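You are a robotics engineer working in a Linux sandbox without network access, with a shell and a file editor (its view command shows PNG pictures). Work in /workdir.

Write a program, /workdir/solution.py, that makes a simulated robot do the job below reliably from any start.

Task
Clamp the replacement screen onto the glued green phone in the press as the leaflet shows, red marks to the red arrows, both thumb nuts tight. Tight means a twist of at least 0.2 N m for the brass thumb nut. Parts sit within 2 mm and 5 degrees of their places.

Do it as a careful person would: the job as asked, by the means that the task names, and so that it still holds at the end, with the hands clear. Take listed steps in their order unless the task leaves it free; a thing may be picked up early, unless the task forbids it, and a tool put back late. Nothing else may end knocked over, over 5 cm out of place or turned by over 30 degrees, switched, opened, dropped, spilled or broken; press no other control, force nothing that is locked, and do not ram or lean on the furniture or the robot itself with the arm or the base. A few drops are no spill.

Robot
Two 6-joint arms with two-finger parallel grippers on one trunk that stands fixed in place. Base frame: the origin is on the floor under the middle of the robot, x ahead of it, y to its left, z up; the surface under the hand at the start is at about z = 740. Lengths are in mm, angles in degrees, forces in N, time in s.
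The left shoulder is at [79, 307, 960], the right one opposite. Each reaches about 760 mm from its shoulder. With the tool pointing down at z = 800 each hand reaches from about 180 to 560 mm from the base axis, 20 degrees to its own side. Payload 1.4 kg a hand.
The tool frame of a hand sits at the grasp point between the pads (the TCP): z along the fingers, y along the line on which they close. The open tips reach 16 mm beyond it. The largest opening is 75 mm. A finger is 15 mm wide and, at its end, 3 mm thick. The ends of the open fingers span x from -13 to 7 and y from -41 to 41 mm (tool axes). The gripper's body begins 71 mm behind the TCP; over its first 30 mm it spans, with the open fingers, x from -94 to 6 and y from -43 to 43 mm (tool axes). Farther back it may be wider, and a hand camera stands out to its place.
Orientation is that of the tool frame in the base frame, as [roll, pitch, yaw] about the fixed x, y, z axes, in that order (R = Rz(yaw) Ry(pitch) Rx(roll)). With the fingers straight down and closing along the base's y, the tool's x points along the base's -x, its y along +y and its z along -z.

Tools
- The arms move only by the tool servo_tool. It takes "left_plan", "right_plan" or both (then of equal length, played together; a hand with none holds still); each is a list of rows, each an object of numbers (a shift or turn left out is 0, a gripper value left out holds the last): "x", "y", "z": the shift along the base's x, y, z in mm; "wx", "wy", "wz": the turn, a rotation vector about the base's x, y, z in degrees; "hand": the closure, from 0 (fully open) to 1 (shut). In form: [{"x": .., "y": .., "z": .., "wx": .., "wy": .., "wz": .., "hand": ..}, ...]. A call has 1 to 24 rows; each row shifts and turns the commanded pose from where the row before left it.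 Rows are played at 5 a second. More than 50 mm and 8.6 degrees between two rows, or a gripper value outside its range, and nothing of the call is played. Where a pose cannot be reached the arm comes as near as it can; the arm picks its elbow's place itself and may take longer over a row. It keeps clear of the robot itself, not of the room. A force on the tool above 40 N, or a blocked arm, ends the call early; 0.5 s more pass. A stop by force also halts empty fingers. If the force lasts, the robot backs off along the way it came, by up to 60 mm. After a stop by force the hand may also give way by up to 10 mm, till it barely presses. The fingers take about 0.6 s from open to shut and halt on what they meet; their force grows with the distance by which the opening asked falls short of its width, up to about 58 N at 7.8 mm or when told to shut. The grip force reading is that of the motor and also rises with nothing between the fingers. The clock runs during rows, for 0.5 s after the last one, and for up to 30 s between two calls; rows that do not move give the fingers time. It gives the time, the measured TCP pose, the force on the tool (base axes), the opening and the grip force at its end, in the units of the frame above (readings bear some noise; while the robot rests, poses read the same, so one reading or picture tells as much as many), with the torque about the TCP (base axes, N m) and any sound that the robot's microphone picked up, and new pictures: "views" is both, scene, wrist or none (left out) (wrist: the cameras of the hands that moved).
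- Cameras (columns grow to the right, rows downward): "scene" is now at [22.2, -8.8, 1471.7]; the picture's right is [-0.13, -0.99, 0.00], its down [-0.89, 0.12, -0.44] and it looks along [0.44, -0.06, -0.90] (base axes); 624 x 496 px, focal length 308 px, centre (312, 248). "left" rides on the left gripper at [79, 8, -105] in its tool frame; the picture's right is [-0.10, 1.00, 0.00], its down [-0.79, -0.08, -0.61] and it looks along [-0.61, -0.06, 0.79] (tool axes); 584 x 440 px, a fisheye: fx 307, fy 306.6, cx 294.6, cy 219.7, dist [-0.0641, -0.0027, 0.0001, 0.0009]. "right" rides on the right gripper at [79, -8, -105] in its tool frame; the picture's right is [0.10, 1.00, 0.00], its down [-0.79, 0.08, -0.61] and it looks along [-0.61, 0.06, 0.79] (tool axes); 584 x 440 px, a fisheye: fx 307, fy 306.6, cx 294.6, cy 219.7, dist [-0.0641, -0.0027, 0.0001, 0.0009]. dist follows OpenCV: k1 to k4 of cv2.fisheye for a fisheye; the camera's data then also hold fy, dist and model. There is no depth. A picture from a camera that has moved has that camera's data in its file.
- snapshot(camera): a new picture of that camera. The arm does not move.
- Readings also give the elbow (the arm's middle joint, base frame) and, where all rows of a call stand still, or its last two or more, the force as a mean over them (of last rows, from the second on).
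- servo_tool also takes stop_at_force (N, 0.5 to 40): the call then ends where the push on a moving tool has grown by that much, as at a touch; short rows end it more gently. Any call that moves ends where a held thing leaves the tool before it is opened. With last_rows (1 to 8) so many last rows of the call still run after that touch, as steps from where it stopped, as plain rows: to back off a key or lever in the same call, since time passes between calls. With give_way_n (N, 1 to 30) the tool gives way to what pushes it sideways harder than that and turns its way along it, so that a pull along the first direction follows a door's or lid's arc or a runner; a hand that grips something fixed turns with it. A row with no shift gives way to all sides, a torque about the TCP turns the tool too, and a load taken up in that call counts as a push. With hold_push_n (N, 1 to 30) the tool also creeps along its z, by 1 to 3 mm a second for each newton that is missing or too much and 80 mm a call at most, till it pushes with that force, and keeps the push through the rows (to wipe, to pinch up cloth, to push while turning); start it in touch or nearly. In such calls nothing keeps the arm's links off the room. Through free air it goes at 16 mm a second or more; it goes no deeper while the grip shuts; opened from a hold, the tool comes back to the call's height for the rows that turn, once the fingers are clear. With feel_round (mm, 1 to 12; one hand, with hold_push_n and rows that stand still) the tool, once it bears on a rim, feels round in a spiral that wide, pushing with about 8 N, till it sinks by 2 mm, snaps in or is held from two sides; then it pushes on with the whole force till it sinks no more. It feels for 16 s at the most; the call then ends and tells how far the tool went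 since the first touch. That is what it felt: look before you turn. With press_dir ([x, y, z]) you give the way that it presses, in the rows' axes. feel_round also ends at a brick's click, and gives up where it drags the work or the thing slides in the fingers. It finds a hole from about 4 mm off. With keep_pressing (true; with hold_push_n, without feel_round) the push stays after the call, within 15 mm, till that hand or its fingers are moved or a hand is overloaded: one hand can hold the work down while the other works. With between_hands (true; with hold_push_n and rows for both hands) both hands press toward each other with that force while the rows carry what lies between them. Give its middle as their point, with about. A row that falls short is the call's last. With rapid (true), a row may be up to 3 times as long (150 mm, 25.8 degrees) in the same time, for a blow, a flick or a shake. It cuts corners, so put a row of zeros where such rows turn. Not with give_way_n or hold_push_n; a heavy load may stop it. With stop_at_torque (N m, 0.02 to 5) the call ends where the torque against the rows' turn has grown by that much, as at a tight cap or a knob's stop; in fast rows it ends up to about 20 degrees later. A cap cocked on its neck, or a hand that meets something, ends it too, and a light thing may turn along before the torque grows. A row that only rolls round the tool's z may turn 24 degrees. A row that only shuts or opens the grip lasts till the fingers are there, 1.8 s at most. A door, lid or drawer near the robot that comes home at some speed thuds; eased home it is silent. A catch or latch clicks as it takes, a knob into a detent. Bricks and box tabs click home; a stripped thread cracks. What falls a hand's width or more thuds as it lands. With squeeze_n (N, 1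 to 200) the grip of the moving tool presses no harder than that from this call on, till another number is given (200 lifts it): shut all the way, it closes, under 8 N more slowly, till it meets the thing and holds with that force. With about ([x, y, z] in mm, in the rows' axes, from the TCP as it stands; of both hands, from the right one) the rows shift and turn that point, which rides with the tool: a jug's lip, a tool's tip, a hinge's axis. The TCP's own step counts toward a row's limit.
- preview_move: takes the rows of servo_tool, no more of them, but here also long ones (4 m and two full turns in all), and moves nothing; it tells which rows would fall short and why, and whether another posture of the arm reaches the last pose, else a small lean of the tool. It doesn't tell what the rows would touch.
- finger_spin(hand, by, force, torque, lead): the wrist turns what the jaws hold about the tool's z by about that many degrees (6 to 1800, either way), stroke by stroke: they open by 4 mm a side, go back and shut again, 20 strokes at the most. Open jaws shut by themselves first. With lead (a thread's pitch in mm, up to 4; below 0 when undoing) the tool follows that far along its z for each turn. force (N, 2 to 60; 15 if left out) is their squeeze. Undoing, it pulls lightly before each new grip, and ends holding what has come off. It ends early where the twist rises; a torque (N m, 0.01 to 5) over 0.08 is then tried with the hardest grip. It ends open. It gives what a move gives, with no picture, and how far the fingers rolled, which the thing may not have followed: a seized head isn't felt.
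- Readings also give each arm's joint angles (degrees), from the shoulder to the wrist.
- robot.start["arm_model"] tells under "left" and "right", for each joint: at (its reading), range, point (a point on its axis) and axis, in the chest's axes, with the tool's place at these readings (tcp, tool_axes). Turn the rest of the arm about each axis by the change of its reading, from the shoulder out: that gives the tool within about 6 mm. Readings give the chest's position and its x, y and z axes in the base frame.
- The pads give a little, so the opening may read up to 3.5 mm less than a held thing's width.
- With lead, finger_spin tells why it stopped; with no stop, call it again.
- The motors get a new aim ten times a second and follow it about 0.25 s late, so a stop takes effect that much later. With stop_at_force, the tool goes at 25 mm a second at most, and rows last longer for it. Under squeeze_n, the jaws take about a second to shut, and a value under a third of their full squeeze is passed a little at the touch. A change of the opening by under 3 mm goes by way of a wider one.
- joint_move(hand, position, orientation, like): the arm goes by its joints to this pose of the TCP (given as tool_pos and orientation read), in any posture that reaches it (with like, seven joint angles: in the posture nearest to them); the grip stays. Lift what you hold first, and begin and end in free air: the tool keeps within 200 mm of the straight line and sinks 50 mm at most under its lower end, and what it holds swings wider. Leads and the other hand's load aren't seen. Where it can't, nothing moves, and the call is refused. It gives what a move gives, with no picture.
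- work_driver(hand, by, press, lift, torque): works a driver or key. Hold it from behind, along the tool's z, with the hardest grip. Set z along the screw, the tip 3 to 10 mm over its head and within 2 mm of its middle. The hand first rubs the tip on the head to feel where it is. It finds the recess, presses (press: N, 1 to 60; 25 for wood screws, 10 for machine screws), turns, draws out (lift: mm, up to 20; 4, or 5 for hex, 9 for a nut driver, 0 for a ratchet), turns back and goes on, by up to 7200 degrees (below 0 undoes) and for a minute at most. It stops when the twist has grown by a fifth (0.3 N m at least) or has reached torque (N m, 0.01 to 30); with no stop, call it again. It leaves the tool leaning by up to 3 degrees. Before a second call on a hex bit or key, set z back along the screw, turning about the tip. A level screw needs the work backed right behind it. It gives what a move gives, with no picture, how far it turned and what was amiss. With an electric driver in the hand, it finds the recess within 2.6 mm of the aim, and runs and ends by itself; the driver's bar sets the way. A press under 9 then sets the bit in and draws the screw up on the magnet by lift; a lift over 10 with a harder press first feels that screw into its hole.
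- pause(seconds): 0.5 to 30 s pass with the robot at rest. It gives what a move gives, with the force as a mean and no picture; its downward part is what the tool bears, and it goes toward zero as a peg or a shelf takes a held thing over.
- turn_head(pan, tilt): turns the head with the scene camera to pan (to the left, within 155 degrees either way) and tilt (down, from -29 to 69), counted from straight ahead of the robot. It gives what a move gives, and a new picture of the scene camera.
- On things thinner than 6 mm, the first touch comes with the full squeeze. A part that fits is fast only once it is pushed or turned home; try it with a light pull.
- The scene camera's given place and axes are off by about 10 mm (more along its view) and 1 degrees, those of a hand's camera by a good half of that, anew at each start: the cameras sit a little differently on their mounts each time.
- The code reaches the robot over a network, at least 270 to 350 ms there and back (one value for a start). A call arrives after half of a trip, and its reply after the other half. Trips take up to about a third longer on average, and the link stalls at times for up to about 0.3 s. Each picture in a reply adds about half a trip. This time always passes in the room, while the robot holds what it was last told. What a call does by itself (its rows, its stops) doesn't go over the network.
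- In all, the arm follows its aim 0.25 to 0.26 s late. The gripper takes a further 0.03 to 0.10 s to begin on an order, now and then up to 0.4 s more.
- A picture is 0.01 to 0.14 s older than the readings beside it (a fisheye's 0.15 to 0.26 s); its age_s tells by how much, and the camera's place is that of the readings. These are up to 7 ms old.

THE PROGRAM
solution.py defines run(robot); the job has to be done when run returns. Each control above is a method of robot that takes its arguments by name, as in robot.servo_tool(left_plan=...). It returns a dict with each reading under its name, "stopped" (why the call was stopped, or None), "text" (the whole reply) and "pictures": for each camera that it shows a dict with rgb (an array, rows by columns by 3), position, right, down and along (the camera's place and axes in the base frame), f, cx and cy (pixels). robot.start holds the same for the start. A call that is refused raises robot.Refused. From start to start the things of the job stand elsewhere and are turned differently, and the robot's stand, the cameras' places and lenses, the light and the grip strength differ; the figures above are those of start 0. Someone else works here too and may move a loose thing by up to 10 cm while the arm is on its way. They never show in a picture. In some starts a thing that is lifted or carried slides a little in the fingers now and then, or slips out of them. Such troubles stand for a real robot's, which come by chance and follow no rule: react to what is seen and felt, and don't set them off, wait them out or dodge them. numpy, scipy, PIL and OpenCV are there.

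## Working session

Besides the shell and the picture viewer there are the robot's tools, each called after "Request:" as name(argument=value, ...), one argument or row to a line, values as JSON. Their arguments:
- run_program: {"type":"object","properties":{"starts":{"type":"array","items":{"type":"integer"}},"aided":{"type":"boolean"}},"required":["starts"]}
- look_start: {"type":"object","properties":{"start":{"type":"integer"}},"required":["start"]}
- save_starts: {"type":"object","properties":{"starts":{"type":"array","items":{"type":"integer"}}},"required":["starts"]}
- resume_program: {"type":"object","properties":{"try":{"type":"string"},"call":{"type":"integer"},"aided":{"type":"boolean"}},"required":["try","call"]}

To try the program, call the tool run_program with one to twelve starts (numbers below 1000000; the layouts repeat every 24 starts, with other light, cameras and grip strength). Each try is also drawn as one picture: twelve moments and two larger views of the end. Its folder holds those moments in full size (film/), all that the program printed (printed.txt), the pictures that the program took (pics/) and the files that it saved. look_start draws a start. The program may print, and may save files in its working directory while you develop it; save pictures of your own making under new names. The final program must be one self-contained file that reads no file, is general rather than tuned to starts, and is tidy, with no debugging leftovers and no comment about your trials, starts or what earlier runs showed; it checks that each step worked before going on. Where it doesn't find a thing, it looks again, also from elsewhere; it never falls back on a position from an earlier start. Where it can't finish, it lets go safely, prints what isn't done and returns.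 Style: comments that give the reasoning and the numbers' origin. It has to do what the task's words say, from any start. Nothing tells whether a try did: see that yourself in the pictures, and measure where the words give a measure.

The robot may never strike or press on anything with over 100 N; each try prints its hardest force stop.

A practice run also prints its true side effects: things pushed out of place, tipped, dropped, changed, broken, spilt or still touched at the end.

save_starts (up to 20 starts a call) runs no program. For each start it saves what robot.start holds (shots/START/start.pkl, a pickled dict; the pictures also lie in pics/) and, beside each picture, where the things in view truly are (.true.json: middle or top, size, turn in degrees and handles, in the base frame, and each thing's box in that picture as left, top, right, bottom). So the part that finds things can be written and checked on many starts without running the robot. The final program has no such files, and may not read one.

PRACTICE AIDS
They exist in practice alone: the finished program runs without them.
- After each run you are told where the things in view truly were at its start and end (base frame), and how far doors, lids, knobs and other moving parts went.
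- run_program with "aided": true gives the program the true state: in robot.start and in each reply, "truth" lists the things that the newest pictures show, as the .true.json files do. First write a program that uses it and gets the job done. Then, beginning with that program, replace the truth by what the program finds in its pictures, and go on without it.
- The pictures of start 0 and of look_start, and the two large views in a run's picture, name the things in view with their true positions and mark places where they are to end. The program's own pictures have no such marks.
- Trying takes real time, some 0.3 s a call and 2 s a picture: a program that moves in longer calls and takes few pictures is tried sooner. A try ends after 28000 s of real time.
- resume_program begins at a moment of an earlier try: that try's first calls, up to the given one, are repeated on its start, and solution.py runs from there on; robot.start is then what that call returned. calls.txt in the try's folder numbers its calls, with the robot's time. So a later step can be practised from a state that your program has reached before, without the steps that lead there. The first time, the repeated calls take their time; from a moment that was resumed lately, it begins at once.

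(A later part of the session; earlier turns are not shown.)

```bash
cd /workdir && cat src/30_vision.py src/70_run.py
```

```text
# ---------------------------------------------------------------- pictures

class Fit:
    """A thing's pose in a camera's frame, how sure it is, and how well the edges agree."""

    def __init__(self, seen, information, hits, visible):
        self.seen, self.information, self.hits = seen, information, hits
        self.share = hits / max(visible, 1)


class Picture:
    def __init__(self, shot):
        self.rgb = shot['rgb'].astype('f4')
        axes = np.array([shot['right'], shot['down'], shot['along']]).T
        self.camera = pose(shot['position'], Rotation.from_matrix(axes).as_matrix())
        self.focal = np.array([shot['f'], shot.get('fy', shot['f'])])
        self.centre = np.array([shot['cx'], shot['cy']])
        self.dist = shot.get('dist')
        # The lens blurs light, not grey values: only with the gamma undone does an edge stay put.
        self.light = 255 * (self.rgb / 255) ** 2.2
        self.hidden = np.ones(self.rgb.shape[:2], 'u1')
        self.hidden[3:-3, 3:-3] = 0
        if self.dist is not None:       # a fisheye's picture ends 300 px from its centre
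            rows, columns = np.indices(self.hidden.shape)
            self.hidden[np.hypot(columns - self.centre[0], rows - self.centre[1]) > 300] = 1

    def pixels(self, points):
        """Where points given in the camera's frame lie in the picture."""
        if self.dist is None:
            return points[..., :2] / np.maximum(points[..., 2:], 1) * self.focal + self.centre
        radius = np.linalg.norm(points[..., :2], axis=-1, keepdims=True) + 1e-9
        angle = np.arctan2(radius, points[..., 2:])
        bent = angle * np.polyval([*self.dist[::-1], 1], angle ** 2)
        return points[..., :2] / radius * bent * self.focal + self.centre

    @staticmethod
    def sample(image, pixels, how=cv2.INTER_LINEAR):
        return cv2.remap(image, pixels.astype('f4'), None, how, borderMode=cv2.BORDER_REPLICATE)

    def mask(self, covers):
        """The pixels that are lost to the picture's border or to bodies (point clouds) in the way."""
        hidden = np.zeros_like(self.hidden)
        for points in covers:
            cv2.fillConvexPoly(hidden, cv2.convexHull(self.pixels(points).round().astype('i4')), 1)
        return cv2.dilate(hidden, np.ones((5, 5), 'u1')) | self.hidden

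    def edges_of(self, shape, seen):
        """A shape's edges for this view: a wall that faces the camera shows its foot as well."""
        foot = shape.points - shape.wall[:, None] * (0, 0, 1)
        facing = ((inv(seen)[:3, 3] - shape.points) * np.cross(shape.along, (0, 0, 1))).sum(1) > 0
        top_px, normal = self.normals(seen, shape.points, shape.along)
        wall_px = facing * np.abs(((self.pixels(carry(seen, foot)) - top_px) * normal).sum(1))
        # The two edges of a wall under 3 px wide blur into one, about halfway down.
        blurred = (wall_px > 0) & (wall_px < 3)
        top = np.where(blurred[:, None], (shape.points + foot) / 2, shape.points)
        both = wall_px >= 3
        weight = np.where(blurred, 1 / (1 + wall_px ** 2), np.where(both, .5, 1))
        mirrored = both & (shape.mix == BRASS)      # nothing sure parts a brass wall from its top
        return (np.r_[top, foot[both]], np.r_[shape.along, shape.along[both]],
                np.r_[shape.mix, shape.mix[both]], np.r_[weight * ~mirrored, weight[both]])

    def normals(self, seen, points, along):
        px = self.pixels(carry(seen, points))
        d = self.pixels(carry(seen, points + .1 * along)) - px
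        return px, d[:, ::-1] * (-1, 1) / (np.linalg.norm(d, axis=1, keepdims=True) + 1e-9)

    def find_edges(self, px, normal, mix, reach):
        """Along each outward normal, the offset (px) of the nearest strong step, and if there is one."""
        ticks = np.arange(-reach - 3, reach + 3.1, .5)
        line = px[:, None] + ticks[None, :, None] * normal[:, None]
        sideways = (normal[:, ::-1] * (-1, 1))[:, None]
        grey, light = np.zeros((2, len(px), len(ticks)))
        for m in set(mix):
            for aside in (-1, 0, 1):    # three lines side by side average the grain away
                spots = (line + aside * sideways)[mix == m]
                grey[mix == m] += mixed(self.sample(self.rgb, spots, cv2.INTER_CUBIC), m) / 3
                light[mix == m] += mixed(self.sample(self.rgb if m >= BRASS else self.light, spots, cv2.INTER_CUBIC), m)
        glare = (mix == GLASS) & (grey[:, 0] < -200)        # where black glass mirrors a lamp
        grey[glare], light[glare] = -grey[glare], -light[glare]
        fall = grey[:, 4:-8] - grey[:, 8:-4]
        best = np.argmax(fall * np.exp(-.5 * (ticks[6:-6] / reach) ** 2), 1)
        rows = np.arange(len(px))
        near = best[:, None] + 6 + np.arange(-4, 5)
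        slope = light[rows[:, None], near - 1] - light[rows[:, None], near + 1]
        slope = np.maximum(slope - .4 * slope.max(1, keepdims=True), 1e-9)
        found = (fall[rows, best] > 4) & (best > 0) & (best < fall.shape[1] - 1)
        return (slope * ticks[near]).sum(1) / slope.sum(1), found

    def fit(self, shape, start, expected, spread, covers=(), reaches=(6, 4, 3, 2, 2)):
        """Draws a shape's edges onto the picture's. spread: covariance of a step from `expected`."""
        hidden, prior, seen = self.mask(covers), np.linalg.inv(spread), start
        for reach in reaches:
            points, along, mix, weight = self.edges_of(shape, seen)
            px, normal = self.normals(seen, points, along)
            visible = self.sample(hidden, px[None], cv2.INTER_NEAREST)[0] == 0
            offset, found = self.find_edges(px, normal, mix, reach)
            found &= visible
            slopes = np.array([((self.pixels(carry(seen @ from_step(step), points)) - px) * normal).sum(1)
                               for step in np.eye(6) * .01]).T / .01
            strayed, step = to_step(inv(expected) @ seen), np.zeros(6)
            for scale in np.geomspace(reach, reach / 5, 5):     # outliers lose their say by and by
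                say = found * weight / (1 + ((offset - slopes @ step) / scale) ** 2)
                information = slopes.T @ (slopes * say[:, None])
                step = np.linalg.solve(information + prior, slopes.T @ (say * offset) - prior @ strayed)
            seen = seen @ from_step(step)
        hit = found & (np.abs(offset - slopes @ step) < np.where(mix == BRASS, 1.6, .8))    # hues bleed
        return Fit(seen, information, weight[hit].sum(), weight[visible].sum())

    def from_above(self, plane, half_x, half_y, cell, covers=()):
        """The picture laid flat on a plane (given in the camera's frame); columns run along its x."""
        x, y = np.meshgrid(np.arange(-half_x, half_x, cell), np.arange(-half_y, half_y, cell))
        px = self.pixels(carry(plane, np.dstack([x, y, 0 * x])))
        return (self.sample(self.rgb, px, cv2.INTER_CUBIC),
                self.sample(self.mask(covers), px, cv2.INTER_NEAREST) == 0)

    def search(self, shape, plane, reach, yaws, cell, scales=(1,), covers=()):
        """Slides a shape's edges over a plane. Gives the best score (0 to 1) and its pose."""
        spots = {yaw: shadow(carry(turn('z', yaw), shape.points), inv(plane)[:3, 3]) for yaw in yaws}
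        size = int(np.abs(list(spots.values())).max() * max(scales) / cell) + 2
        half = (np.ceil(np.array(reach) / cell) + size) * cell
        image, visible = self.from_above(plane, *half, cell, covers)
        used, slopes = sorted(set(shape.mix)), []
        for m in used:
            dy, dx = np.gradient(cv2.GaussianBlur(mixed(image, m), (0, 0), 1))
            # Above some 3 grey values a cell only the edge's direction counts, so the light doesn't.
            slopes += [(d * visible / np.sqrt(dx ** 2 + dy ** 2 + 9)).astype('f4') for d in (dx, dy)]
        layer = 2 * np.searchsorted(used, shape.mix)
        best = (-1, plane)
        for scale in scales:
            for yaw in yaws:
                column, row = (spots[yaw] * scale / cell + size).round().astype(int).T
                inward = carry(turn('z', yaw + 90), shape.along)
                pattern = np.zeros((len(slopes), 2 * size + 1, 2 * size + 1), 'f4')
                np.add.at(pattern, (layer, row, column), inward[:, 0])
                np.add.at(pattern, (layer + 1, row, column), inward[:, 1])
                scores = sum(cv2.matchTemplate(s, p, cv2.TM_CCORR) for s, p in zip(slopes, pattern))
                _, score, _, where = cv2.minMaxLoc(scores / len(layer))
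                if score > best[0]:
                    seen = plane @ flat(*((np.array(where) + size) * cell - half), 0, yaw)
                    seen[:3, 3] /= scale        # what looks larger is nearer
                    best = (score, seen)
        return best

    def nut_spots(self, plane, reach, covers=()):
        """Scores and poses of nut-sized discs that are yellower or brighter than all around them."""
        cell = 1.5
        image, visible = self.from_above(plane, *reach, cell, covers)
        red, green, blue = cv2.split(cv2.GaussianBlur(image, (0, 0), 2 / cell))
        looks = np.dstack([np.maximum(green - blue, 0) * 200 / (red + 30), np.minimum(red, green) * .6])

        def shifted(by):
            return np.roll(looks, np.round(by / cell).astype(int), (0, 1))

        steps = [np.maximum(shifted(8 * way) - shifted(21 * way), 0).sum(2) for way in circle(0, 0, 1)]
        hole = np.min([shifted(7 * way)[..., 1] for way in circle(0, 0, 1, 6)], 0) - looks[..., 1]
        # The leaflet shows nuts too, but on paper that is paler than the table.
        hue, light = np.median(looks[visible], 0)
        paper = cv2.blur(((looks[..., 0] < .6 * hue) & (looks[..., 1] > light)).astype('f4'), (60, 60))
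        scores = (np.sort(steps, 0)[:3].mean(0) + np.clip(hole, -15, 15)) * (visible & (red >= blue) & (paper < .25))
        peaks = np.argwhere((scores == cv2.dilate(scores, np.ones((25, 25)))) & (scores > 20))
        return sorted([(scores[tuple(peak)], plane @ shift(*(peak[::-1] * cell - reach))) for peak in peaks],
                      key=lambda spot: -spot[0])



def run(robot):
    job = Job(robot)
    while job.setbacks < 10:
        try:
            job.work()
            print('The screen is clamped onto the phone and both nuts are tight.')
            return
        except (Trouble, robot.Refused) as trouble:
            print(f'Looking again, since {trouble}.')
            job.setbacks += 1
    try:
        job.free_hands()
    except (Trouble, robot.Refused) as trouble:
        print(f'The hands may not be clear, since {trouble}.')
    print(f"Not done: {'; '.join(job.undone())}.")
```

```bash
cd /workdir && cat src/50_job.py
```

```text
# ---------------------------------------------------------------- finding and handling things

# Per part: the board it waits on and how far up that board (mm); its top over the press's when in
# place; how far it slides down brackets or studs; how far the fingertips reach down its side; the
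# height over its place at which it is let go, which keeps the fingertips 4 mm over the part
# below, so that they neither drag it nor touch the glue; the squeeze (N).
Part = namedtuple('Part', 'board row top guide depth gap squeeze')
PARTS = {PHONE: Part(GREY_BOARD, -46, 7, 4, 5.5, .5, 30),
         SCREEN: Part(GREY_BOARD, 50, 7.5, 0, 3.4, 6.8, 20),
         PAD: Part(BLACK_BOARD, -4, 13, 0, 4.6, 4, 20),
         PLATE: Part(BLACK_BOARD, 84, PLATE_TOP, STUD_TOP - 13, 6.3, 3.5, 40)}
NUT_DEPTH = NUT_HEAD - 1                # of the fingertips, down a nut's knurled head
NUT_SLIDE = 9.0                         # of a nut down its stud, before the thread takes
NUT_LEAD = 1.0                          # of the M6 thread, per turn
FREE = (10, 10, 10, 4, 4, 4)            # how far (mm, degrees) a fit may stray when nothing is known,
LYING = (10, 10, .3, .4, .4, 4)         # when the thing's plane is known,
LOOSE_NUT = (10, 10, 1.5, .4, .4, 4)    # for a nut far from where the arm has learned its posture,
UPRIGHT = (10, 10, .1, .1, .1, .1)      # for a stud,
GRIPPED = (6, .15, 6, 3, 8, 3)          # and when it sits between the pads


class Bench(Body):
    """Knows where things are, and picks them up and sets them down."""

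    def __init__(self, robot):
        super().__init__(robot)
        self.places = {}                # the last known pose of the press, the boards and the parts
        self.nuts = []                  # the poses of the nuts that lie loose
        self.stack = {}                 # the parts in the press, with their poses in its frame
        self.on_stud = {}               # per arm whose stud has its nut: the degrees that it has been turned
        self.pulled = {}                # how far each board has been shifted
        self.misses = []                # the shapes on which the fingers have failed to shut
        self.setbacks = 0               # after each, first looks are taken from another place

    def park(self, *arms):
        """Beside the boards, where the scene camera sees past the arms."""
        for arm in arms:
            spot = arm.anchor @ shift(250, 470 * arm.side, 880)
            arm.rise().go(pinch(spot, 0, arm.bearing(spot))).wait()

    def stud(self, arm):
        """The top of the stud on an arm's side."""
        studs = [self.places[PRESS] @ shift(x, 0, STUD_TOP) for x in (-STUD_X, STUD_X)]
        return shift(*max(studs, key=lambda stud: stud[1, 3] * arm.side)[:3, 3])

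    def nut_top(self, arm):
        """How far the nut on an arm's stud stands over that stud."""
        return max(-NUT_SLIDE - self.on_stud[arm] / 360 * NUT_LEAD, PLATE_TOP - STUD_TOP) + NUT_HEIGHT

    def other(self, arm):
        return self.left if arm is self.right else self.right

    def arm_for(self, place):
        return min(self.arms, key=lambda arm: apart(arm.foot, place))

    def ground(self, place):
        """The height of the table, or of what covers it there."""
        tops = [(shape, self.places[shape]) for shape in (GREY_BOARD, BLACK_BOARD, PRESS)]
        tops += [(shape, self.places[PRESS] @ seat) for shape, seat in self.stack.items()]
        return max([top[2, 3] for shape, top in tops if outside(hull_of(shape.at(top)), place) < 4], default=TABLE)

    def survey(self):
        """Finds all that lies loose with the scene camera, from other head poses if need be."""
        for pan, tilt in np.roll([(0, 58), (-12, 54), (12, 62)], -self.setbacks, 0).tolist():
            picture = Picture(self.take(self.robot.turn_head(pan=pan, tilt=tilt))['pictures']['scene'])
            missing = self.find_things(picture)
            if not missing:
                return
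        raise Trouble(f'the {missing.name} is nowhere to be seen')

    def find_things(self, picture):
        """Notes the places of the things in a scene picture; gives the first that isn't there."""
        camera = picture.camera

        def find(shape, middle, height, reach, least):
            plane = inv(camera) @ shift(*middle[:2, 3], height)
            pattern = self.press_seen_from(camera, True) if shape is PRESS else shape
            _, seen = picture.search(pattern, plane, reach, np.arange(-180, 180, 5), 2.5)
            score, seen = picture.search(pattern, seen, (8, 8), np.arange(-3, 4), 1.5, (.97, .985, 1, 1.015, 1.03))
            seen[:3, 3] *= (height - camera[2, 3]) / (camera[2, :3] @ seen[:3, 3])
            where = level(camera @ seen, height)
            if shape not in (PRESS, PHONE, SCREEN) and where[1, 0] > 0:     # both ends are alike
                where = where @ turn('z', 180)
            if shape is PRESS and self.stack and where[:2, 0] @ middle[:2, 0] < 0:      # its arrows may be hidden
                where = where @ turn('z', 180)
            if score > least:
                self.places[shape] = where
            return score > least

        if not find(PRESS, self.places.get(PRESS, shift(500)), PRESS_TOP, (160, 160) if self.stack else (280, 400), .25):
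            return PRESS
        loose = [shape for shape in PARTS if shape not in self.stack]
        for shape in loose:
            board = PARTS[shape].board
            # A part that is needed later may lie hidden under one that has slipped out of the fingers.
            if not find(shape, shift(500), RIB_TOP + shape.height, (280, 600), .25):
                if shape is loose[0] or shape not in self.places:
                    return shape
            if not find(board, self.places.get(board, self.places[shape]), BOARD_TOP, (130, 130), .4):
                return board
        covers = [shape.at(inv(camera) @ self.places[shape]) for shape in loose]
        covers += [NUT.at(inv(camera) @ over(self.stud(arm), self.nut_top(arm))) for arm in self.on_stud]
        spots = [camera @ seen for _, seen in picture.nut_spots(inv(camera) @ shift(500, 0, TABLE + 13), (320, 600), covers)]
        spots = [spot for spot in spots if apart(self.arm_for(spot).foot, spot) < 740 and abs(spot[1, 3]) < 580]
        self.nuts = []
        for spot in spots[:2 - len(self.on_stud)]:      # it lies on the highest thing in its line of sight
            tops = np.array([PRESS_TOP + PLATE_TOP, PRESS_TOP, BOARD_TOP, TABLE]) + NUT_HEIGHT
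            places = [shift(*on_plane(shift(z=top - 2), camera, spot), top) for top in tops]
            self.nuts.append(next(nut for nut in places if self.ground(nut) > nut[2, 3] - NUT_HEIGHT - 2))
        return NUT if len(self.nuts) + len(self.on_stud) < 2 else None

    def vantage(self, arm, tool):
        """The pose for a first look at a thing, varied with each setback."""
        varied = tool @ shift(*[(0, 0, 0), (10, 20, -10), (10, -20, -10), (20, 0, -25)][self.setbacks % 4])
        return aloft(varied if arm.reaches(varied) else tool)

    def look(self, arm):
        """Plays what is queued and takes the hand's picture, once the arm has come to rest."""
        if arm.rows:
            arm.wait()
        self.play()
        return self.picture(arm.name)

    def see(self, arm, picture, shape, guess, reach=6, stray=FREE, covers=()):
        """Fits a thing that lies within `reach` mm of the guess in a hand's picture."""
        covers = arm.covers() + [carry(inv(arm.camera), cloud) for cloud in covers]
        expected, wide, metal = inv(arm.camera) @ guess, reach > 10, shape in (NUT, NUT_TOP, STUD)
        yaws = (0,) if metal else np.arange(-12, 13, 3) if wide else (-3, -1.5, 0, 1.5, 3)
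        eye = inv(expected)[:3, 3]
        pattern = nut_shape(eye[:2] / eye[2] * NUT_HEAD) if shape is NUT else shape

        def search(*scales):
            return picture.search(pattern, expected, (reach, reach), yaws, 1.5 if wide else .8, scales, covers)[1]

        starts, passes = [search(1)], [(5, 4, 3, 2, 2)] + [(10, 7, 5, 4, 3, 2, 2)] * wide
        if wide and stray is FREE:      # it may lie higher, lower or aslant
            starts += [search(.92, .96), search(1.04, 1.08, 1.14)]
            starts += [starts[0] @ turn(axis, by) for axis in 'xy' for by in (-12, 12)]
        fit = max((picture.fit(shape, start, expected if stray is GRIPPED else start, np.diag(np.square(stray)), covers, reaches)
                   for start in starts for reaches in passes), key=lambda fit: fit.hits)
        self.note(arm, picture, shape, guess, fit, 0)  #DEV
        if fit.share < (.4 if metal else .55) or fit.hits < min(.15 * len(shape.points), 20):
            raise Trouble(f'the {shape.name} is not where it was expected')
        return fit

    def press_seen_from(self, camera, with_plate):
        """The press, less the edges that the parts in it hide. The plate helps to find it, but has play."""
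        if not self.stack:
            return PRESS
        eye = (inv(self.places[PRESS]) @ camera)[:3, 3]
        areas = [hull_of(shadow(shape.at(seat), eye)) for shape, seat in self.stack.items()]
        samples = PRESS.samples[[all(outside(area, shift(*spot)) > 1.2 for area in areas) for spot in shadow(PRESS.points, eye)]]
        if with_plate and PLATE in self.stack:
            samples = np.r_[samples, np.c_[carry(self.stack[PLATE], PLATE.points), PLATE.samples[:, 3:]]]
        return Shape(PRESS.name, PRESS.rim, PRESS.height, samples)

    def see_press(self, arm, picture, reach=6):
        """Gives the press's pose. An arm's own idea of a place is off by up to 15 mm, so it is tied to it."""
        press = self.places[PRESS]
        covers = [arm.load.at(arm.tool @ arm.held)] if arm.load else []
        covers += [NUT.at(over(self.stud(side), self.nut_top(side))) for side in self.on_stud if reach <= 10]
        fit = self.see(arm, picture, self.press_seen_from(arm.camera, reach > 10), press, reach, covers=covers)
        if reach <= 10 or PLATE not in self.stack:
            arm.learn(PRESS, fit, PRESS_TOP)
        seen = arm.camera @ fit.seen
        arm.anchor = shift(*-on_plane(shift(*press[:3, 3]), arm.camera, seen)) @ arm.anchor
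        self.places[PRESS] = flat(*press[:3, 3], yaw_of(seen))
        return self.see_press(arm, picture) if reach > 10 and self.stack else arm.camera @ fit.seen

    def see_part(self, arm, picture, shape, guess, reach):
        """The pose of a loose part. One that lies flat on its ribs also tells the arm its posture."""
        fit = self.see(arm, picture, shape, guess, reach)
        where = arm.camera @ fit.seen
        if abs(where[2, 3] - shape.height - RIB_TOP) < 4 and tilt_of(where) < 3 and self.ground(where) == BOARD_TOP:
            arm.learn(shape, fit, RIB_TOP + shape.height)
            return level(arm.camera @ fit.seen)
        return level(where) if tilt_of(where) < 2 else where

    def see_nut(self, arm, picture, guess, reach, shape=NUT):
        guess = flat(*guess[:3, 3], direction(arm.camera, guess))
        fit = self.see(arm, picture, shape, guess, reach, LOOSE_NUT if shape is NUT else LYING)
        return shift(*(arm.camera @ fit.seen)[:3, 3])

    def see_load(self, arm, picture, reach=6):
        """Measures how the held thing sits in the fingers."""
        guess = arm.tool @ shift(y=-arm.held[1, 3]) @ arm.held
        # A nut is too small to show its distance.
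        shape, stray = (NUT_TOP, LYING) if arm.load is NUT else (arm.load, GRIPPED)
        arm.held = arm.mount @ self.see(arm, picture, shape, guess, reach, stray).seen

    def grasp(self, arm, tool, shape, where, squeeze):
        """Closes the fingers on a thing, from just above it, and lifts it."""
        self.settle(arm.go(tool, .15).wait(), tool, 2, .7 if shape is SCREEN else 1)
        arm.open_to(0, 3)
        self.play(squeeze_n=squeeze)
        if not arm.grips(shape.width):
            self.misses.append(shape)
            raise Trouble(f'the fingers shut to {arm.opening:.0f} mm, not on the {shape.name}')
        arm.load, arm.held, arm.taken_at = shape, inv(arm.tool) @ where, tool
        arm.rise()

    def let_go(self, arm):
        arm.open_to(arm.opening + 25, 3).rise()
        arm.load = None

    def grip_on(self, arm, shape, where, tilt):
        """A tool pose across a part's middle, camera to the arm's own side; None if out of reach."""
        options = itertools.product((0, 3, -3, 6, -6, 9, -9, 12, -12), (0, 1.5, -1.5, 3, -3))
        for twist, lean in sorted(options, key=lambda option: abs(option[0]) + 3 * abs(option[1])):
            tool = pinch(where, PARTS[shape].depth, 90 - 90 * arm.side + twist, tilt, lean)
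            if arm.reaches(tool):
                return tool

    def reach_out(self, arm, depth, *places):
        """The least outward tilt with which a hand gets to all these places."""
        for tilt in range(0, 52, 3):
            if arm.reaches(*[pinch(place, depth, arm.bearing(place), tilt) for place in places], margin=10 - tilt / 12):
                return tilt
        return np.inf

    def pick_nut(self, arm, nut, tilt):
        """Picks up a loose nut, with the tool tilted outward by at least that much."""
        where = nut
        arm.open_to(45)
        for above, reach in ((60, 45), (18, 8)):
            tilt = max(tilt, self.reach_out(arm, NUT_DEPTH, where))
            if tilt == np.inf:
                raise Trouble('a nut lies out of reach')
            tool = over(pinch(where, NUT_DEPTH, arm.bearing(where), tilt), above)
            arm.travel(self.vantage(arm, tool)) if reach > 10 else arm.go(tool, .5)
            where = self.see_nut(arm, self.look(arm), level(where, nut[2, 3]), reach)
        where = where @ turn('z', arm.bearing(where))
        # Tilted fingers touch with their near corner, which has to come abreast of the nut's middle.
        self.grasp(arm, pinch(where @ shift(5 * np.sin(np.radians(tilt))), NUT_DEPTH, 0, tilt), NUT, where, 50)
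        self.nuts = [other for other in self.nuts if other is not nut]

    def set_down(self, arm, tool):
        """Lays the held thing on the table, a board or its ribs."""
        self.settle(arm.travel(over(tool, 12)).go(over(tool, .5), .1).wait(), over(tool, .5), 3, 1.5, 3)
        self.let_go(arm)
        self.play()

    def shelve_nut(self, nut):
        """Moves a nut that is in the way, or far out, to the free front of the black board."""
        board = self.places[BLACK_BOARD]
        arm, others = self.arm_for(board), [other for other in self.nuts if other is not nut]
        spots = [shift(*carry(board, (x, y, NUT_HEIGHT))) for x, y in ((0, -85), (-80, -70), (80, -70))]
        spot = next(spot for spot in spots if all(apart(spot, other) > 50 for other in others))
        self.park(self.other(arm))
        self.play()
        self.pick_nut(arm, nut, self.reach_out(arm, NUT_DEPTH, spot))
        self.set_down(arm, self.holding_nut_at(arm, spot))
        self.nuts.append(spot)

    def holding_nut_at(self, arm, place):
        """The tool pose that brings the held nut to a place and points away from the arm's foot."""
        return place @ turn('z', arm.bearing(place) - yaw_of(inv(arm.held)) - 180) @ inv(arm.held)

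    def clear_way(self, *clouds):
        """Takes the loose nuts out of the area that these point clouds span."""
        for nut in list(self.nuts):
            if self.ground(nut) == TABLE and outside(hull_of(*clouds), nut) < NUT_RADIUS + 12:
                self.shelve_nut(nut)

    def drag(self, arms, move):
        """Shifts what these hands grip, and lets go. Gives the shift that was made."""
        starts, way = {arm: arm.tool for arm in arms}, move[:2, 3]
        asked = made = np.zeros(2)
        # A hand that trails far, or has to push with twice what the loaded press takes, has met something.
        while (way - made) @ way > 3 * np.linalg.norm(way) and np.linalg.norm(asked - made) < 55:
            asked = asked + (way - made) * min(.6, 9 / np.linalg.norm(way - made))
            for arm in arms:
                aim = arm.solve(shift(*asked) @ starts[arm])[0]
                aim[3:5] += (arm.aim - arm.joints)[3:5]     # the wrist yields by 5 mm a newton, which is made up for
                arm.aim_at(np.clip(aim, -JOINT_LIMITS, JOINT_LIMITS), 1)
            self.play()
            made = np.mean([(arm.tool - starts[arm])[:2, 3] for arm in arms], 0)
            print('drag', way, asked, made, [arm.force for arm in arms], [round((arm.tool - starts[arm])[2, 3]) for arm in arms])  #DEV
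            if max(np.linalg.norm(arm.force[:2]) for arm in arms) > 22:
                break
        for arm in arms:        # unloaded first, or the hands would jump when they open
            arm.slacken().wait()
        self.play()
        made = np.mean([(arm.tool - starts[arm])[:2, 3] for arm in arms], 0)
        for arm in arms:
            arm.slacken().open_to(45, 3).rise()
        self.play()
        return shift(*made)
```

```bash
cd /workdir && sed -n 1,260p src/60_steps.py
```

```text
# ---------------------------------------------------------------- the job

# The twist (N m) that a nut must resist beyond the arm's own friction: twice the 0.2 that is asked,
# since that friction scatters by up to 0.1. The hardest grip holds up to about 0.8.
TIGHT = .42


class Job(Bench):
    def __init__(self, robot):
        super().__init__(robot)
        self.home = None                # where the press stood at first
        self.friction = {arm: [] for arm in self.arms}      # the twists read while the nuts ran free
        self.clamped = False

    def work(self):
        """Does whatever is still to do, from a fresh look at the bench."""
        self.free_hands()
        self.orient()
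        for shape in PARTS:
            if shape not in self.stack:
                self.lay(shape)
        for arm in (self.right, self.left):
            if arm not in self.on_stud:
                self.put_nut_on(arm)
        if not self.clamped:
            self.clamp()
        self.tidy_up()

    def undone(self):
        steps = [f'the {shape.name} is not in the press' for shape in PARTS if shape not in self.stack]
        steps += [f'the {arm.name} stud has no nut' for arm in self.arms if arm not in self.on_stud]
        return steps + ['the press or a board is not back in its place' if self.clamped else 'the nuts are not tight']

    def free_hands(self):
        """What is still held goes back to where it was taken from."""
        self.play()
        for arm in self.arms:
            if arm.load and arm.grips(arm.load.width):
                self.set_down(arm, arm.taken_at)
            elif arm.load or arm.opening < 70:
                self.let_go(arm)
        self.park(*self.arms)
        self.play()

    def orient(self):
        """Finds the things, and tunes both hands' cameras on their fingers and on the press."""
        self.survey()
        if self.home is None:
            self.home = self.places[PRESS]
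            for arm in self.arms:
                pictures = Picture(self.robot.start['pictures'][arm.name]), self.picture(arm.name)
                arm.mount = inv(max(map(arm.find_mount, pictures), key=lambda fit: fit.hits).seen)
        for arm in self.arms:
            arm.open_to(75).travel(self.vantage(arm, shift(y=35 * arm.side) @ self.on_stud_pose(arm, -55)))
        for arm in self.arms:
            self.see_press(arm, self.look(arm), 85)

    # -------- the press is drawn to where both arms can work on it, and pushed back at the end

    def on_stud_pose(self, arm, depth, *others):
        stud = self.stud(arm)
        tilt = self.reach_out(arm, depth, stud, *others) + 3
        if tilt == np.inf:
            raise Trouble('the press stands out of reach')
        # Upright hands stay parallel, since their bodies would meet beyond the studs.
        return pinch(stud, depth, arm.bearing(stud) * min(1, tilt / 30), tilt)

    def slide_press(self, goal):
        """Both hands take the press by its studs, or by the nuts on them."""
        move, top = shift(*(goal - self.places[PRESS])[:2, 3]), max([PARTS[shape].top for shape in self.stack], default=0)

        def tool(arm):
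            depth = NUT_DEPTH - self.nut_top(arm) if arm in self.on_stud else min(20, STUD_TOP - top - 3)
            return self.on_stud_pose(arm, depth, move @ self.stud(arm))

        self.park(*self.arms)
        self.play()
        for arm in self.arms:
            arm.open_to(45).travel(aloft(tool(arm)))
        tools = {}
        for arm in self.arms:       # each hand goes by its own view of the press
            self.see_press(arm, self.look(arm), 30)
            tools[arm] = tool(arm)
        for arm in self.arms:
            arm.travel(tools[arm]).wait()
        for arm in self.arms:
            self.settle(arm, tools[arm], 2, 2)
        for arm in self.arms:
            arm.open_to(0, 4)
        self.play(squeeze_n=200 if self.stack else 35)
        if not all(arm.grips(NUT.width if arm in self.on_stud else 6) for arm in self.arms):
            raise Trouble('a hand has missed its stud')
        self.places[PRESS] = self.drag(self.arms, move) @ self.places[PRESS]
        for arm in self.arms:
            self.see_press(arm, self.look(arm), 15)
        if apart(self.places[PRESS], goal) > 15:
            raise Trouble('the press has not come along')

    def tidy_up(self):
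        """What was drawn near goes back, to within 2 or 3 cm of where it stood."""
        away = (self.places[PRESS] - self.home)[:2, 3]
        if np.linalg.norm(away) > 38:
            self.slide_press(shift(*away * 20 / np.linalg.norm(away)) @ self.home)
        for board, move in list(self.pulled.items()):
            if apart(move, np.eye(4)) > 30:
                self.park(self.other(self.arm_for(self.places[board])))
                self.slide_board(board, inv(move))
        self.park(*self.arms)
        self.play()

    def work_tilt(self, press, margin):
        """The least tilt with which both hands lay parts into a press that stands there, if they
        also reach straight down onto their nuts; else None."""
        studs = {arm: shift(*(press @ inv(self.places[PRESS]) @ self.stud(arm))[:3, 3]) for arm in self.arms}
        if all(arm.reaches(pinch(stud, 0, arm.bearing(stud)), margin=margin) for arm, stud in studs.items()):
            for tilt in (8, 12, 16, 20):
                if all(arm.reaches(pinch(press, 0, 90 - 90 * arm.side, tilt), margin=margin) for arm in self.arms):
                    return tilt

    def draw_press_near(self):
        press = self.places[PRESS]
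        if (self.work_tilt(press, 0 if self.stack else 8) or 99) <= 16:
            return
        boards = [hull_of(board.at(self.places[board]), board.at(self.pull_for(shape) @ self.places[board]))
                  for shape, board in ((SCREEN, GREY_BOARD), (PLATE, BLACK_BOARD))]
        # The table is known to go on as far as the nearest thing on it.
        nearest = min([board[:, 0, 0].min() for board in boards] + [nut[0, 3] for nut in self.nuts])
        options = []
        for x, y in itertools.product(np.arange(max(nearest + 15, 370), 500, 10), range(-100, 101, 10)):
            spot = flat(x, y, PRESS_TOP, yaw_of(self.home))
            tilt = self.work_tilt(spot, 12)
            if tilt:
                way = hull_of(PRESS.at(press), *[PRESS.at(shift(y=aside) @ spot) for aside in (-15, 15)])
                overlap = sum(cv2.intersectConvexConvex(way, board)[0] for board in boards)
                options.append((apart(press, spot) + 6 * tilt + overlap / 5, spot))
        if not options:
            raise Trouble('there is no room for the press within reach')
        spot = min(options, key=lambda option: option[0])[1]
        self.clear_way(PRESS.at(press), PRESS.at(spot))
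        self.slide_press(spot)

    # -------- the parts

    def pull_for(self, shape):
        """The shift toward its arm that brings a loose part within reach."""
        where = self.places[shape]
        arm = self.arm_for(self.places[PARTS[shape].board])
        if shape not in self.stack:
            way = (arm.foot - where)[:2, 3] / apart(arm.foot, where)
            for length in range(0, 150, 5):
                if self.grip_on(arm, shape, shift(*way * length) @ where, 12) is not None:
                    return shift(*way * (length + 15 if length else 0))
        return np.eye(4)

    def slide_board(self, board, move):
        """Shifts a board by a rib of its front row, which is free by then."""
        where = self.places[board]
        arm = self.arm_for(where)
        row = min(part.row for part in PARTS.values() if part.board is board)
        rib = min((flat(x, row, RIB_TOP - BOARD_TOP, 90) for x in (-RIB_X, RIB_X)), key=lambda rib: apart(where @ rib, arm.foot))
        tilt = self.reach_out(arm, 5, *[shift(*(place @ rib)[:3, 3]) for place in (where, move @ where)]) + 3
        arm.open_to(45).travel(aloft(pinch(where @ rib, 5, 0, tilt)))
        fit = self.see(arm, self.look(arm), board, where, 30, LYING)
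        where = level(arm.camera @ fit.seen, BOARD_TOP)
        tool = pinch(where @ rib, 5.5, 0, tilt)
        self.settle(arm.open_to(30).travel(over(tool, 12)).go(tool, .15).wait(), tool, 3, 1)
        arm.open_to(0, 3)
        self.play(squeeze_n=30)
        if not arm.grips(RIB_WIDTH):
            raise Trouble(f'the fingers have missed the rib of the {board.name}')
        move, area = self.drag([arm], move), hull_of(board.at(where))
        self.pulled[board] = move @ self.pulled.get(board, np.eye(4))
        self.places[board] = where
        self.places = {shape: move @ place if outside(area, place) < 0 else place for shape, place in self.places.items()}
        self.nuts = [move @ nut if nut[2, 3] > TABLE + NUT_HEIGHT and outside(area, nut) < 20 else nut for nut in self.nuts]

    def ribs_of(self, shape):
        """The pose of a part that waits on its ribs."""
        return self.places[PARTS[shape].board] @ shift(0, PARTS[shape].row, RIB_TOP - BOARD_TOP + shape.height)

    def crowding(self, shape, where):
        """By how many mm the ground under the fingers is too high for a grip across a part at this place."""
        fingers = [where @ shift(y=side * (shape.width / 2 + 7)) for side in (-1, 1)]
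        return max(0, *[self.ground(finger) - finger[2, 3] + min(shape.height - 2, 2) for finger in fingers])

    def pick_part(self, arm, shape, grip):
        """grip: gives the tool pose for a part's pose, or None. Tells whether there was one."""
        where = self.places[shape]
        arm.open_to(75)
        for above, reach in ((60, 45), (14, 6), (0, 0)):
            tool = grip(where)
            if tool is None:
                return False
            if above:
                arm.travel(self.vantage(arm, over(tool, above))) if reach > 10 else arm.go(over(tool, above), .5)
                self.places[shape] = where = self.see_part(arm, self.look(arm), shape, where, reach)
        self.grasp(arm, tool, shape, where, PARTS[shape].squeeze)
        return True

    def put_back(self, arm, shape):
        """Takes a part that has strayed with whatever grip is in reach, and lays it on its ribs again."""
        spots = [self.ribs_of(shape) @ turn('z', by) for by in (0, 15, -15, 30, -30)]
        spots = [spot for spot in spots if self.grip_on(arm, shape, spot, 12) is not None] or spots
        options = itertools.product((0, 180), (0, 6, -6, 12, -12), range(0, 41, 8), (0, 5, -5, 10, -10, 15, -15))
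        options = sorted(options, key=lambda option: option[0] / 20 + abs(option[1]) + abs(option[2] - 12) / 2 + 3 * abs(option[3]))
        ends = []

        def grip(where):
            favoured = (0, 15, -15, 30, -30)[self.misses.count(shape) % 5]
            along = min(range(-30, 31, 15), key=lambda x: 20 * round(self.crowding(shape, where @ shift(x))) + abs(x - favoured))
            for end, twist, tilt, lean in options:      # the raised finger too must reach down the part's side
                depth = PARTS[shape].depth + shape.width / 2 * abs(np.tan(np.radians(lean)))
                hold = pinch(shift(along), depth, 90 - 90 * arm.side + end + twist, tilt, lean)
                ends[:] = [spot @ hold for spot in spots if arm.reaches(spot @ hold)] if arm.reaches(where @ hold) else []
                if ends:
                    return where @ hold

        if not self.pick_part(arm, shape, grip):
            raise Trouble(f'the {shape.name} lies out of reach')
        self.set_down(arm, ends[0])
        self.places[shape] = level(ends[0] @ arm.held)

    def check_load(self, arm, picture):
        """Close over the phone the screen's dark rim is lost, so it is fitted only if its marks have moved."""
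        if arm.load is SCREEN:
            marks = arm.mount @ self.see(arm, picture, SCREEN_MARKS, arm.tool @ arm.held, 6, LYING).seen
            if np.linalg.norm(carry(marks, (-54, 0, 0)) - carry(arm.held, (-54, 0, 0))) < .5:
                return
        self.see_load(arm, picture)

    def seat(self, shape):
        """A part's place in the press's frame. The screen goes where the phone has come to lie."""
        return level(self.stack[PHONE] if shape is SCREEN else np.eye(4), PARTS[shape].top)

    def place_part(self, arm, shape):
        """Lines the held part up by pictures of it and the press, lowers it and lets it go."""
        part, seat = PARTS[shape], self.seat(shape)

        def tool(above):
            return over(self.places[PRESS] @ seat @ inv(arm.held), above)

        def misfit(reach=6):
            picture = self.look(arm)
            self.see_load(arm, picture, 12) if reach > 6 else self.check_load(arm, picture)
            return inv(self.see_press(arm, picture, reach) @ seat) @ arm.tool @ arm.held

        def on_arc(above):      # from here the shoulder alone lowers the part to where it is to enter
            return arm.true_tool(arm.lowered(arm.solve(tool(entry))[0], entry - above))

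        def off(q):
            return to_step(inv(tool(0) @ arm.held) @ arm.true_tool(q) @ arm.held)

        def error(q):
            height = off(q)[2]
            x, y, _, *turns = off(arm.lowered(q, height - entry) if part.guide else q)
            return np.array([x, y, height - hover, *turns]) / (play, play, 1.5, 1.3, 1, play)

        arm.travel(aloft(tool(part.guide + 20)))
        misfit(10 if shape is PLATE else 30)
        tips = [FINGERTIP + (x, y, 0) for x in (-5.5, 5.5) for y in (-shape.width / 2, shape.width / 2)]
```

```bash
cd /workdir && sed -n 261,480p src/60_steps.py
```

```text
        gap = part.gap + max(0, -carry(inv(arm.held), tips)[:, 2].min() - part.depth)
        entry, hover = (part.guide, part.guide + 4) if part.guide else (gap, gap)
        arm.go(on_arc(hover + 8), .3)
        misfit()
        arm.go(on_arc(hover), .1)
        for attempt in range(30):
            play = (.35 if shape is PHONE else .5) + .02 * attempt      # the brackets leave 0.5 mm
            seen = misfit()
            print('misfit', to_step(seen), error(arm.joints), arm.force, arm.aim - arm.joints)  #DEV
            if self.nudge(arm, error):
                continue
            if not part.guide:
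                break
            arm.sink(off(arm.joints)[2] - max(part.guide - 6, 0))
            seen = misfit()
            print('lowered', to_step(seen), shape.at(seen)[:, 2].max(), arm.force)  #DEV
            if shape.at(seen)[:, 2].max() < part.guide - 1.5:
                if seen[2, 3] > gap + 2:
                    self.settle(arm.go(tool(gap), .1).wait(), tool(gap), 3, 1.5, 3)
                arm.slacken()
                break
            arm.go(on_arc(hover + 3)).go(on_arc(hover), .05)
        else:
            raise Trouble(f'the {shape.name} could not be lined up')
        self.let_go(arm)

    def inspect(self, arm, shape):
        """Whether a part sits within 2 mm and 5 degrees of its place; only then it counts as in the press."""
        picture, seat = self.look(arm), self.seat(shape)
        self.stack[shape] = seat
        try:
            press = self.see_press(arm, picture, 10)
        finally:
            del self.stack[shape]
        fit = self.see(arm, picture, *((SCREEN_MARKS, press @ seat, 8, LYING) if shape is SCREEN else (shape, press @ seat, 8)))
        off = inv(press @ seat) @ arm.camera @ fit.seen
        print('RESULT', shape.name, to_step(off))  #DEV
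        if apart(off, np.eye(4)) < 2 and off[2, 3] < 2.5 and max(tilt_of(off), abs(yaw_of(off))) < 5:
            self.stack[shape] = seat @ level(off, 0)
        return shape in self.stack

    def lay(self, shape):
        board = PARTS[shape].board
        arm = self.arm_for(self.places[board])
        self.draw_press_near()
        self.park(self.other(arm))
        press, yaw = self.places[PRESS], 90 - 90 * arm.side
        tilt = next((tilt for tilt in (8, 12, 16) if arm.reaches(pinch(press, 0, yaw, tilt), margin=8)), 20)

        def is_seated(shape):
            return self.inspect(arm.open_to(75).travel(aloft(pinch(press, 0, yaw, tilt))), shape)

        def grip(where):
            strayed = apart(where, self.ribs_of(shape)) > 25
            if not strayed or (self.crowding(shape, where) < 1 and shape not in self.misses):
                return self.grip_on(arm, shape, where, tilt)

        if apart(self.places[shape], press) < 8 and is_seated(shape):       # left there by an earlier attempt
            return
        if shape is PLATE and self.setbacks:        # if it has fallen, it may have knocked the pad aside
            if cv2.intersectConvexConvex(hull_of(PLATE.at(self.places[PLATE])), hull_of(PRESS.at(press)))[0]:
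                self.put_back(arm, PLATE)
            if not is_seated(PAD):
                raise Trouble('the pad has been shifted')
        for _ in range(4):
            if self.pick_part(arm, shape, grip):
                self.place_part(arm, shape)
                if not self.inspect(arm, shape):
                    raise Trouble(f'the {shape.name} has not settled in its place')
                return
            move = self.pull_for(shape)
            if apart(self.places[shape], self.ribs_of(shape)) > 25 or tilt_of(self.places[shape]) > 3 or not move[:2, 3].any():
                self.put_back(arm, shape)
            else:
                self.clear_way(board.at(self.places[board]), board.at(move @ self.places[board]))
                self.slide_board(board, move)
        raise Trouble(f'the {shape.name} lies out of reach')

    # -------- the nuts

    def put_nut_on(self, side):
        """Sets a loose nut on the stud on one arm's side."""
        self.draw_press_near()
        stud = self.stud(side)

        def easiest():
            return min(((self.reach_out(arm, NUT_DEPTH, nut, stud), apart(nut, stud), arm, nut)
                        for arm in self.arms for nut in self.nuts), key=lambda way: (way[0], way[2] is not side, way[1]))

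        if easiest()[0] > 25:
            self.shelve_nut(easiest()[3])
        tilt, _, arm, nut = easiest()
        self.park(self.other(arm))
        self.pick_nut(arm, nut, tilt)
        self.slip_nut_on(arm, side)
        picture = self.look(arm)
        self.see_press(arm, picture, 20)
        self.see_nut(arm, picture, over(self.stud(side), NUT_HEIGHT - NUT_SLIDE), 4, NUT_TOP)
        self.on_stud[side] = 0

    def see_stud(self, arm, picture, side):
        """The shift from where a stud is thought to stand out of the plate to where it is seen."""
        hole = over(self.stud(side), PLATE_TOP - STUD_TOP)
        edge = hole @ turn('z', direction(arm.camera, hole) - 90) @ shift(y=-4)
        seen = arm.camera @ self.see(arm, picture, STUD, edge @ turn('x', 90), 8, UPRIGHT).seen
        return edge[:2, :2] @ on_plane(edge, arm.camera, seen)

    def slip_nut_on(self, arm, side):
        """One camera can't tell a higher nut from a farther one, so the last 3 mm are felt for."""
        def tool(above):
            return self.holding_nut_at(arm, shift(*aim, NUT_HEIGHT + above) @ self.stud(side))

        def sunk():
            return (tool(0) - arm.tool)[2, 3]

        def look(reach=6):
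            picture = self.look(arm)
            self.see_load(arm, picture, 8)
            self.see_press(arm, picture, reach)
            return picture

        aim = (0, 0)
        arm.travel(tool(20))
        stud = self.see_stud(arm, look(25), side)
        for spread in [(0, 0), (0, 0), *circle(0, 0, 1.5, 5)]:
            aim = stud + spread
            arm.go(tool(6), .2)
            look()
            self.settle(arm, tool(5), .7, 2, 4)
            self.bear_down(arm)
            print('rest', sunk(), arm.force)  #DEV
            if sunk() < 6:      # it rests on the stud's tip, which tells how high it sits in the fingers
                arm.held = inv(arm.tool) @ over(arm.tool @ arm.held, sunk())
                self.bear_down(arm, feel_round=12)
            look()
            # It also sinks if its hub slides down beside the stud, but then it is 8 mm aside.
            beside = on_plane(over(self.stud(side), NUT_HEIGHT - NUT_SLIDE), arm.camera, arm.tool @ arm.held) - stud
            print('hop', sunk(), beside, arm.force)  #DEV
            if sunk() > 6 and np.linalg.norm(beside) < 3.5:
                self.let_go(arm)
            arm.rise()
            self.play()
            self.retake_aim(arm)
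            if not arm.load:
                return
        raise Trouble('a nut would not go onto its stud')

    def on_nut(self, arm, yaw):
        """The upright tool pose on the nut of an arm's stud, turned that far from the wrist's middle."""
        return pinch(self.stud(arm), NUT_DEPTH - self.nut_top(arm), arm.bearing(self.stud(arm)) + yaw)

    def go_to_nut(self, arm):
        self.park(self.other(arm))
        self.play()
        nut = over(self.stud(arm), self.nut_top(arm))
        arm.open_to(45).travel(aloft(self.on_nut(arm, 90 - 25 * (self.setbacks % 3))))
        arm.anchor = shift(*(nut - self.see_nut(arm, self.look(arm), nut, 25, NUT_TOP))[:2, 3]) @ arm.anchor
        arm.travel(self.on_nut(arm, 90))

    def swing(self, arm, end, step):
        """Turns the tool about the stud. The wrist's roll axis is 44 mm off the fingers, so all joints move."""
        start = wrap(yaw_of(arm.true_tool(arm.goal)) - yaw_of(self.on_nut(arm, 0)))
        for yaw in np.linspace(start, end, int(abs(end - start) / step) + 2)[1:]:
            arm.go(self.on_nut(arm, yaw), 3)
        arm.wait()
        self.play(rapid=True)

    def grip_nut(self, arm, squeeze):
        self.swing(arm, 90, 23)
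        self.settle(arm, self.on_nut(arm, 90), 2.5, 2.5, 3)
        arm.open_to(0, 2)
        self.play(squeeze_n=squeeze)
        if not arm.grips(NUT.width):
            raise Trouble('the fingers have missed a nut on its stud')

    def spin_nut(self, arm, turns):
        """Runs a free nut down, half a turn at a time, till it has made so many in all."""
        if self.on_stud[arm] < 360 * turns:
            self.go_to_nut(arm)
        while self.on_stud[arm] < 360 * turns:
            self.grip_nut(arm, 20)
            self.swing(arm, -90, 15.5)
            print('spin', arm.name, arm.torque[2], round((arm.aim - arm.joints)[5], 1), arm.force, arm.opening)  #DEV
            self.friction[arm].append(arm.torque[2])
            self.on_stud[arm] += 180
            arm.slacken().open_to(45, 2)

    def tighten_nut(self, arm, most):
        """Turns a nut on by so many degrees at most. Gives those it took to be tight, else infinity."""
        self.go_to_nut(arm)
        self.grip_nut(arm, 200)
        turned = twist = 0
        while turned < most and twist < TIGHT:
            # On the plate the twist grows by about 0.01 N m a degree.
            turned = min(most, turned + (6 if turned < 12 or twist > TIGHT / 2 else 12))
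            self.swing(arm, 90 - turned, 7)
            twist = arm.torque[2] - np.median(self.friction[arm])
            print(' %d:%.2f/%.1f' % (turned, twist, (arm.aim - arm.joints)[5]), end='')  #DEV
        self.on_stud[arm] += turned
        print(' turns %.2f' % (self.on_stud[arm] / 360), arm.name, arm.force, arm.opening)  #DEV
        arm.slacken().open_to(45, 2)
        return turned if twist >= TIGHT else np.inf

    def clamp(self):
        """The nuts meet the plate after about six turns. They come down by turns, in ever smaller
        steps: one that is far ahead tips the plate, and under such leverage the nuts creep loose."""
        self.draw_press_near()
        for arm, turns in ((self.left, 4.5), (self.right, 5), (self.left, 5.5), (self.right, 5.5)):
            self.spin_nut(arm, turns)
        took = {arm: np.inf for arm in self.arms}
        for arm in [self.right, self.left] * 10:
            if took[arm] == np.inf or took[self.other(arm)] < np.inf:       # a tight nut waits for the other
                took[arm] = self.tighten_nut(arm, max(90, 5.9 * 360 - self.on_stud[arm]))
            # Done only when both, after a while on their own, prove to be tight still.
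            if max(took.values()) <= 18:
                self.clamped = True
                return
        raise Trouble('the nuts do not stay tight')
```

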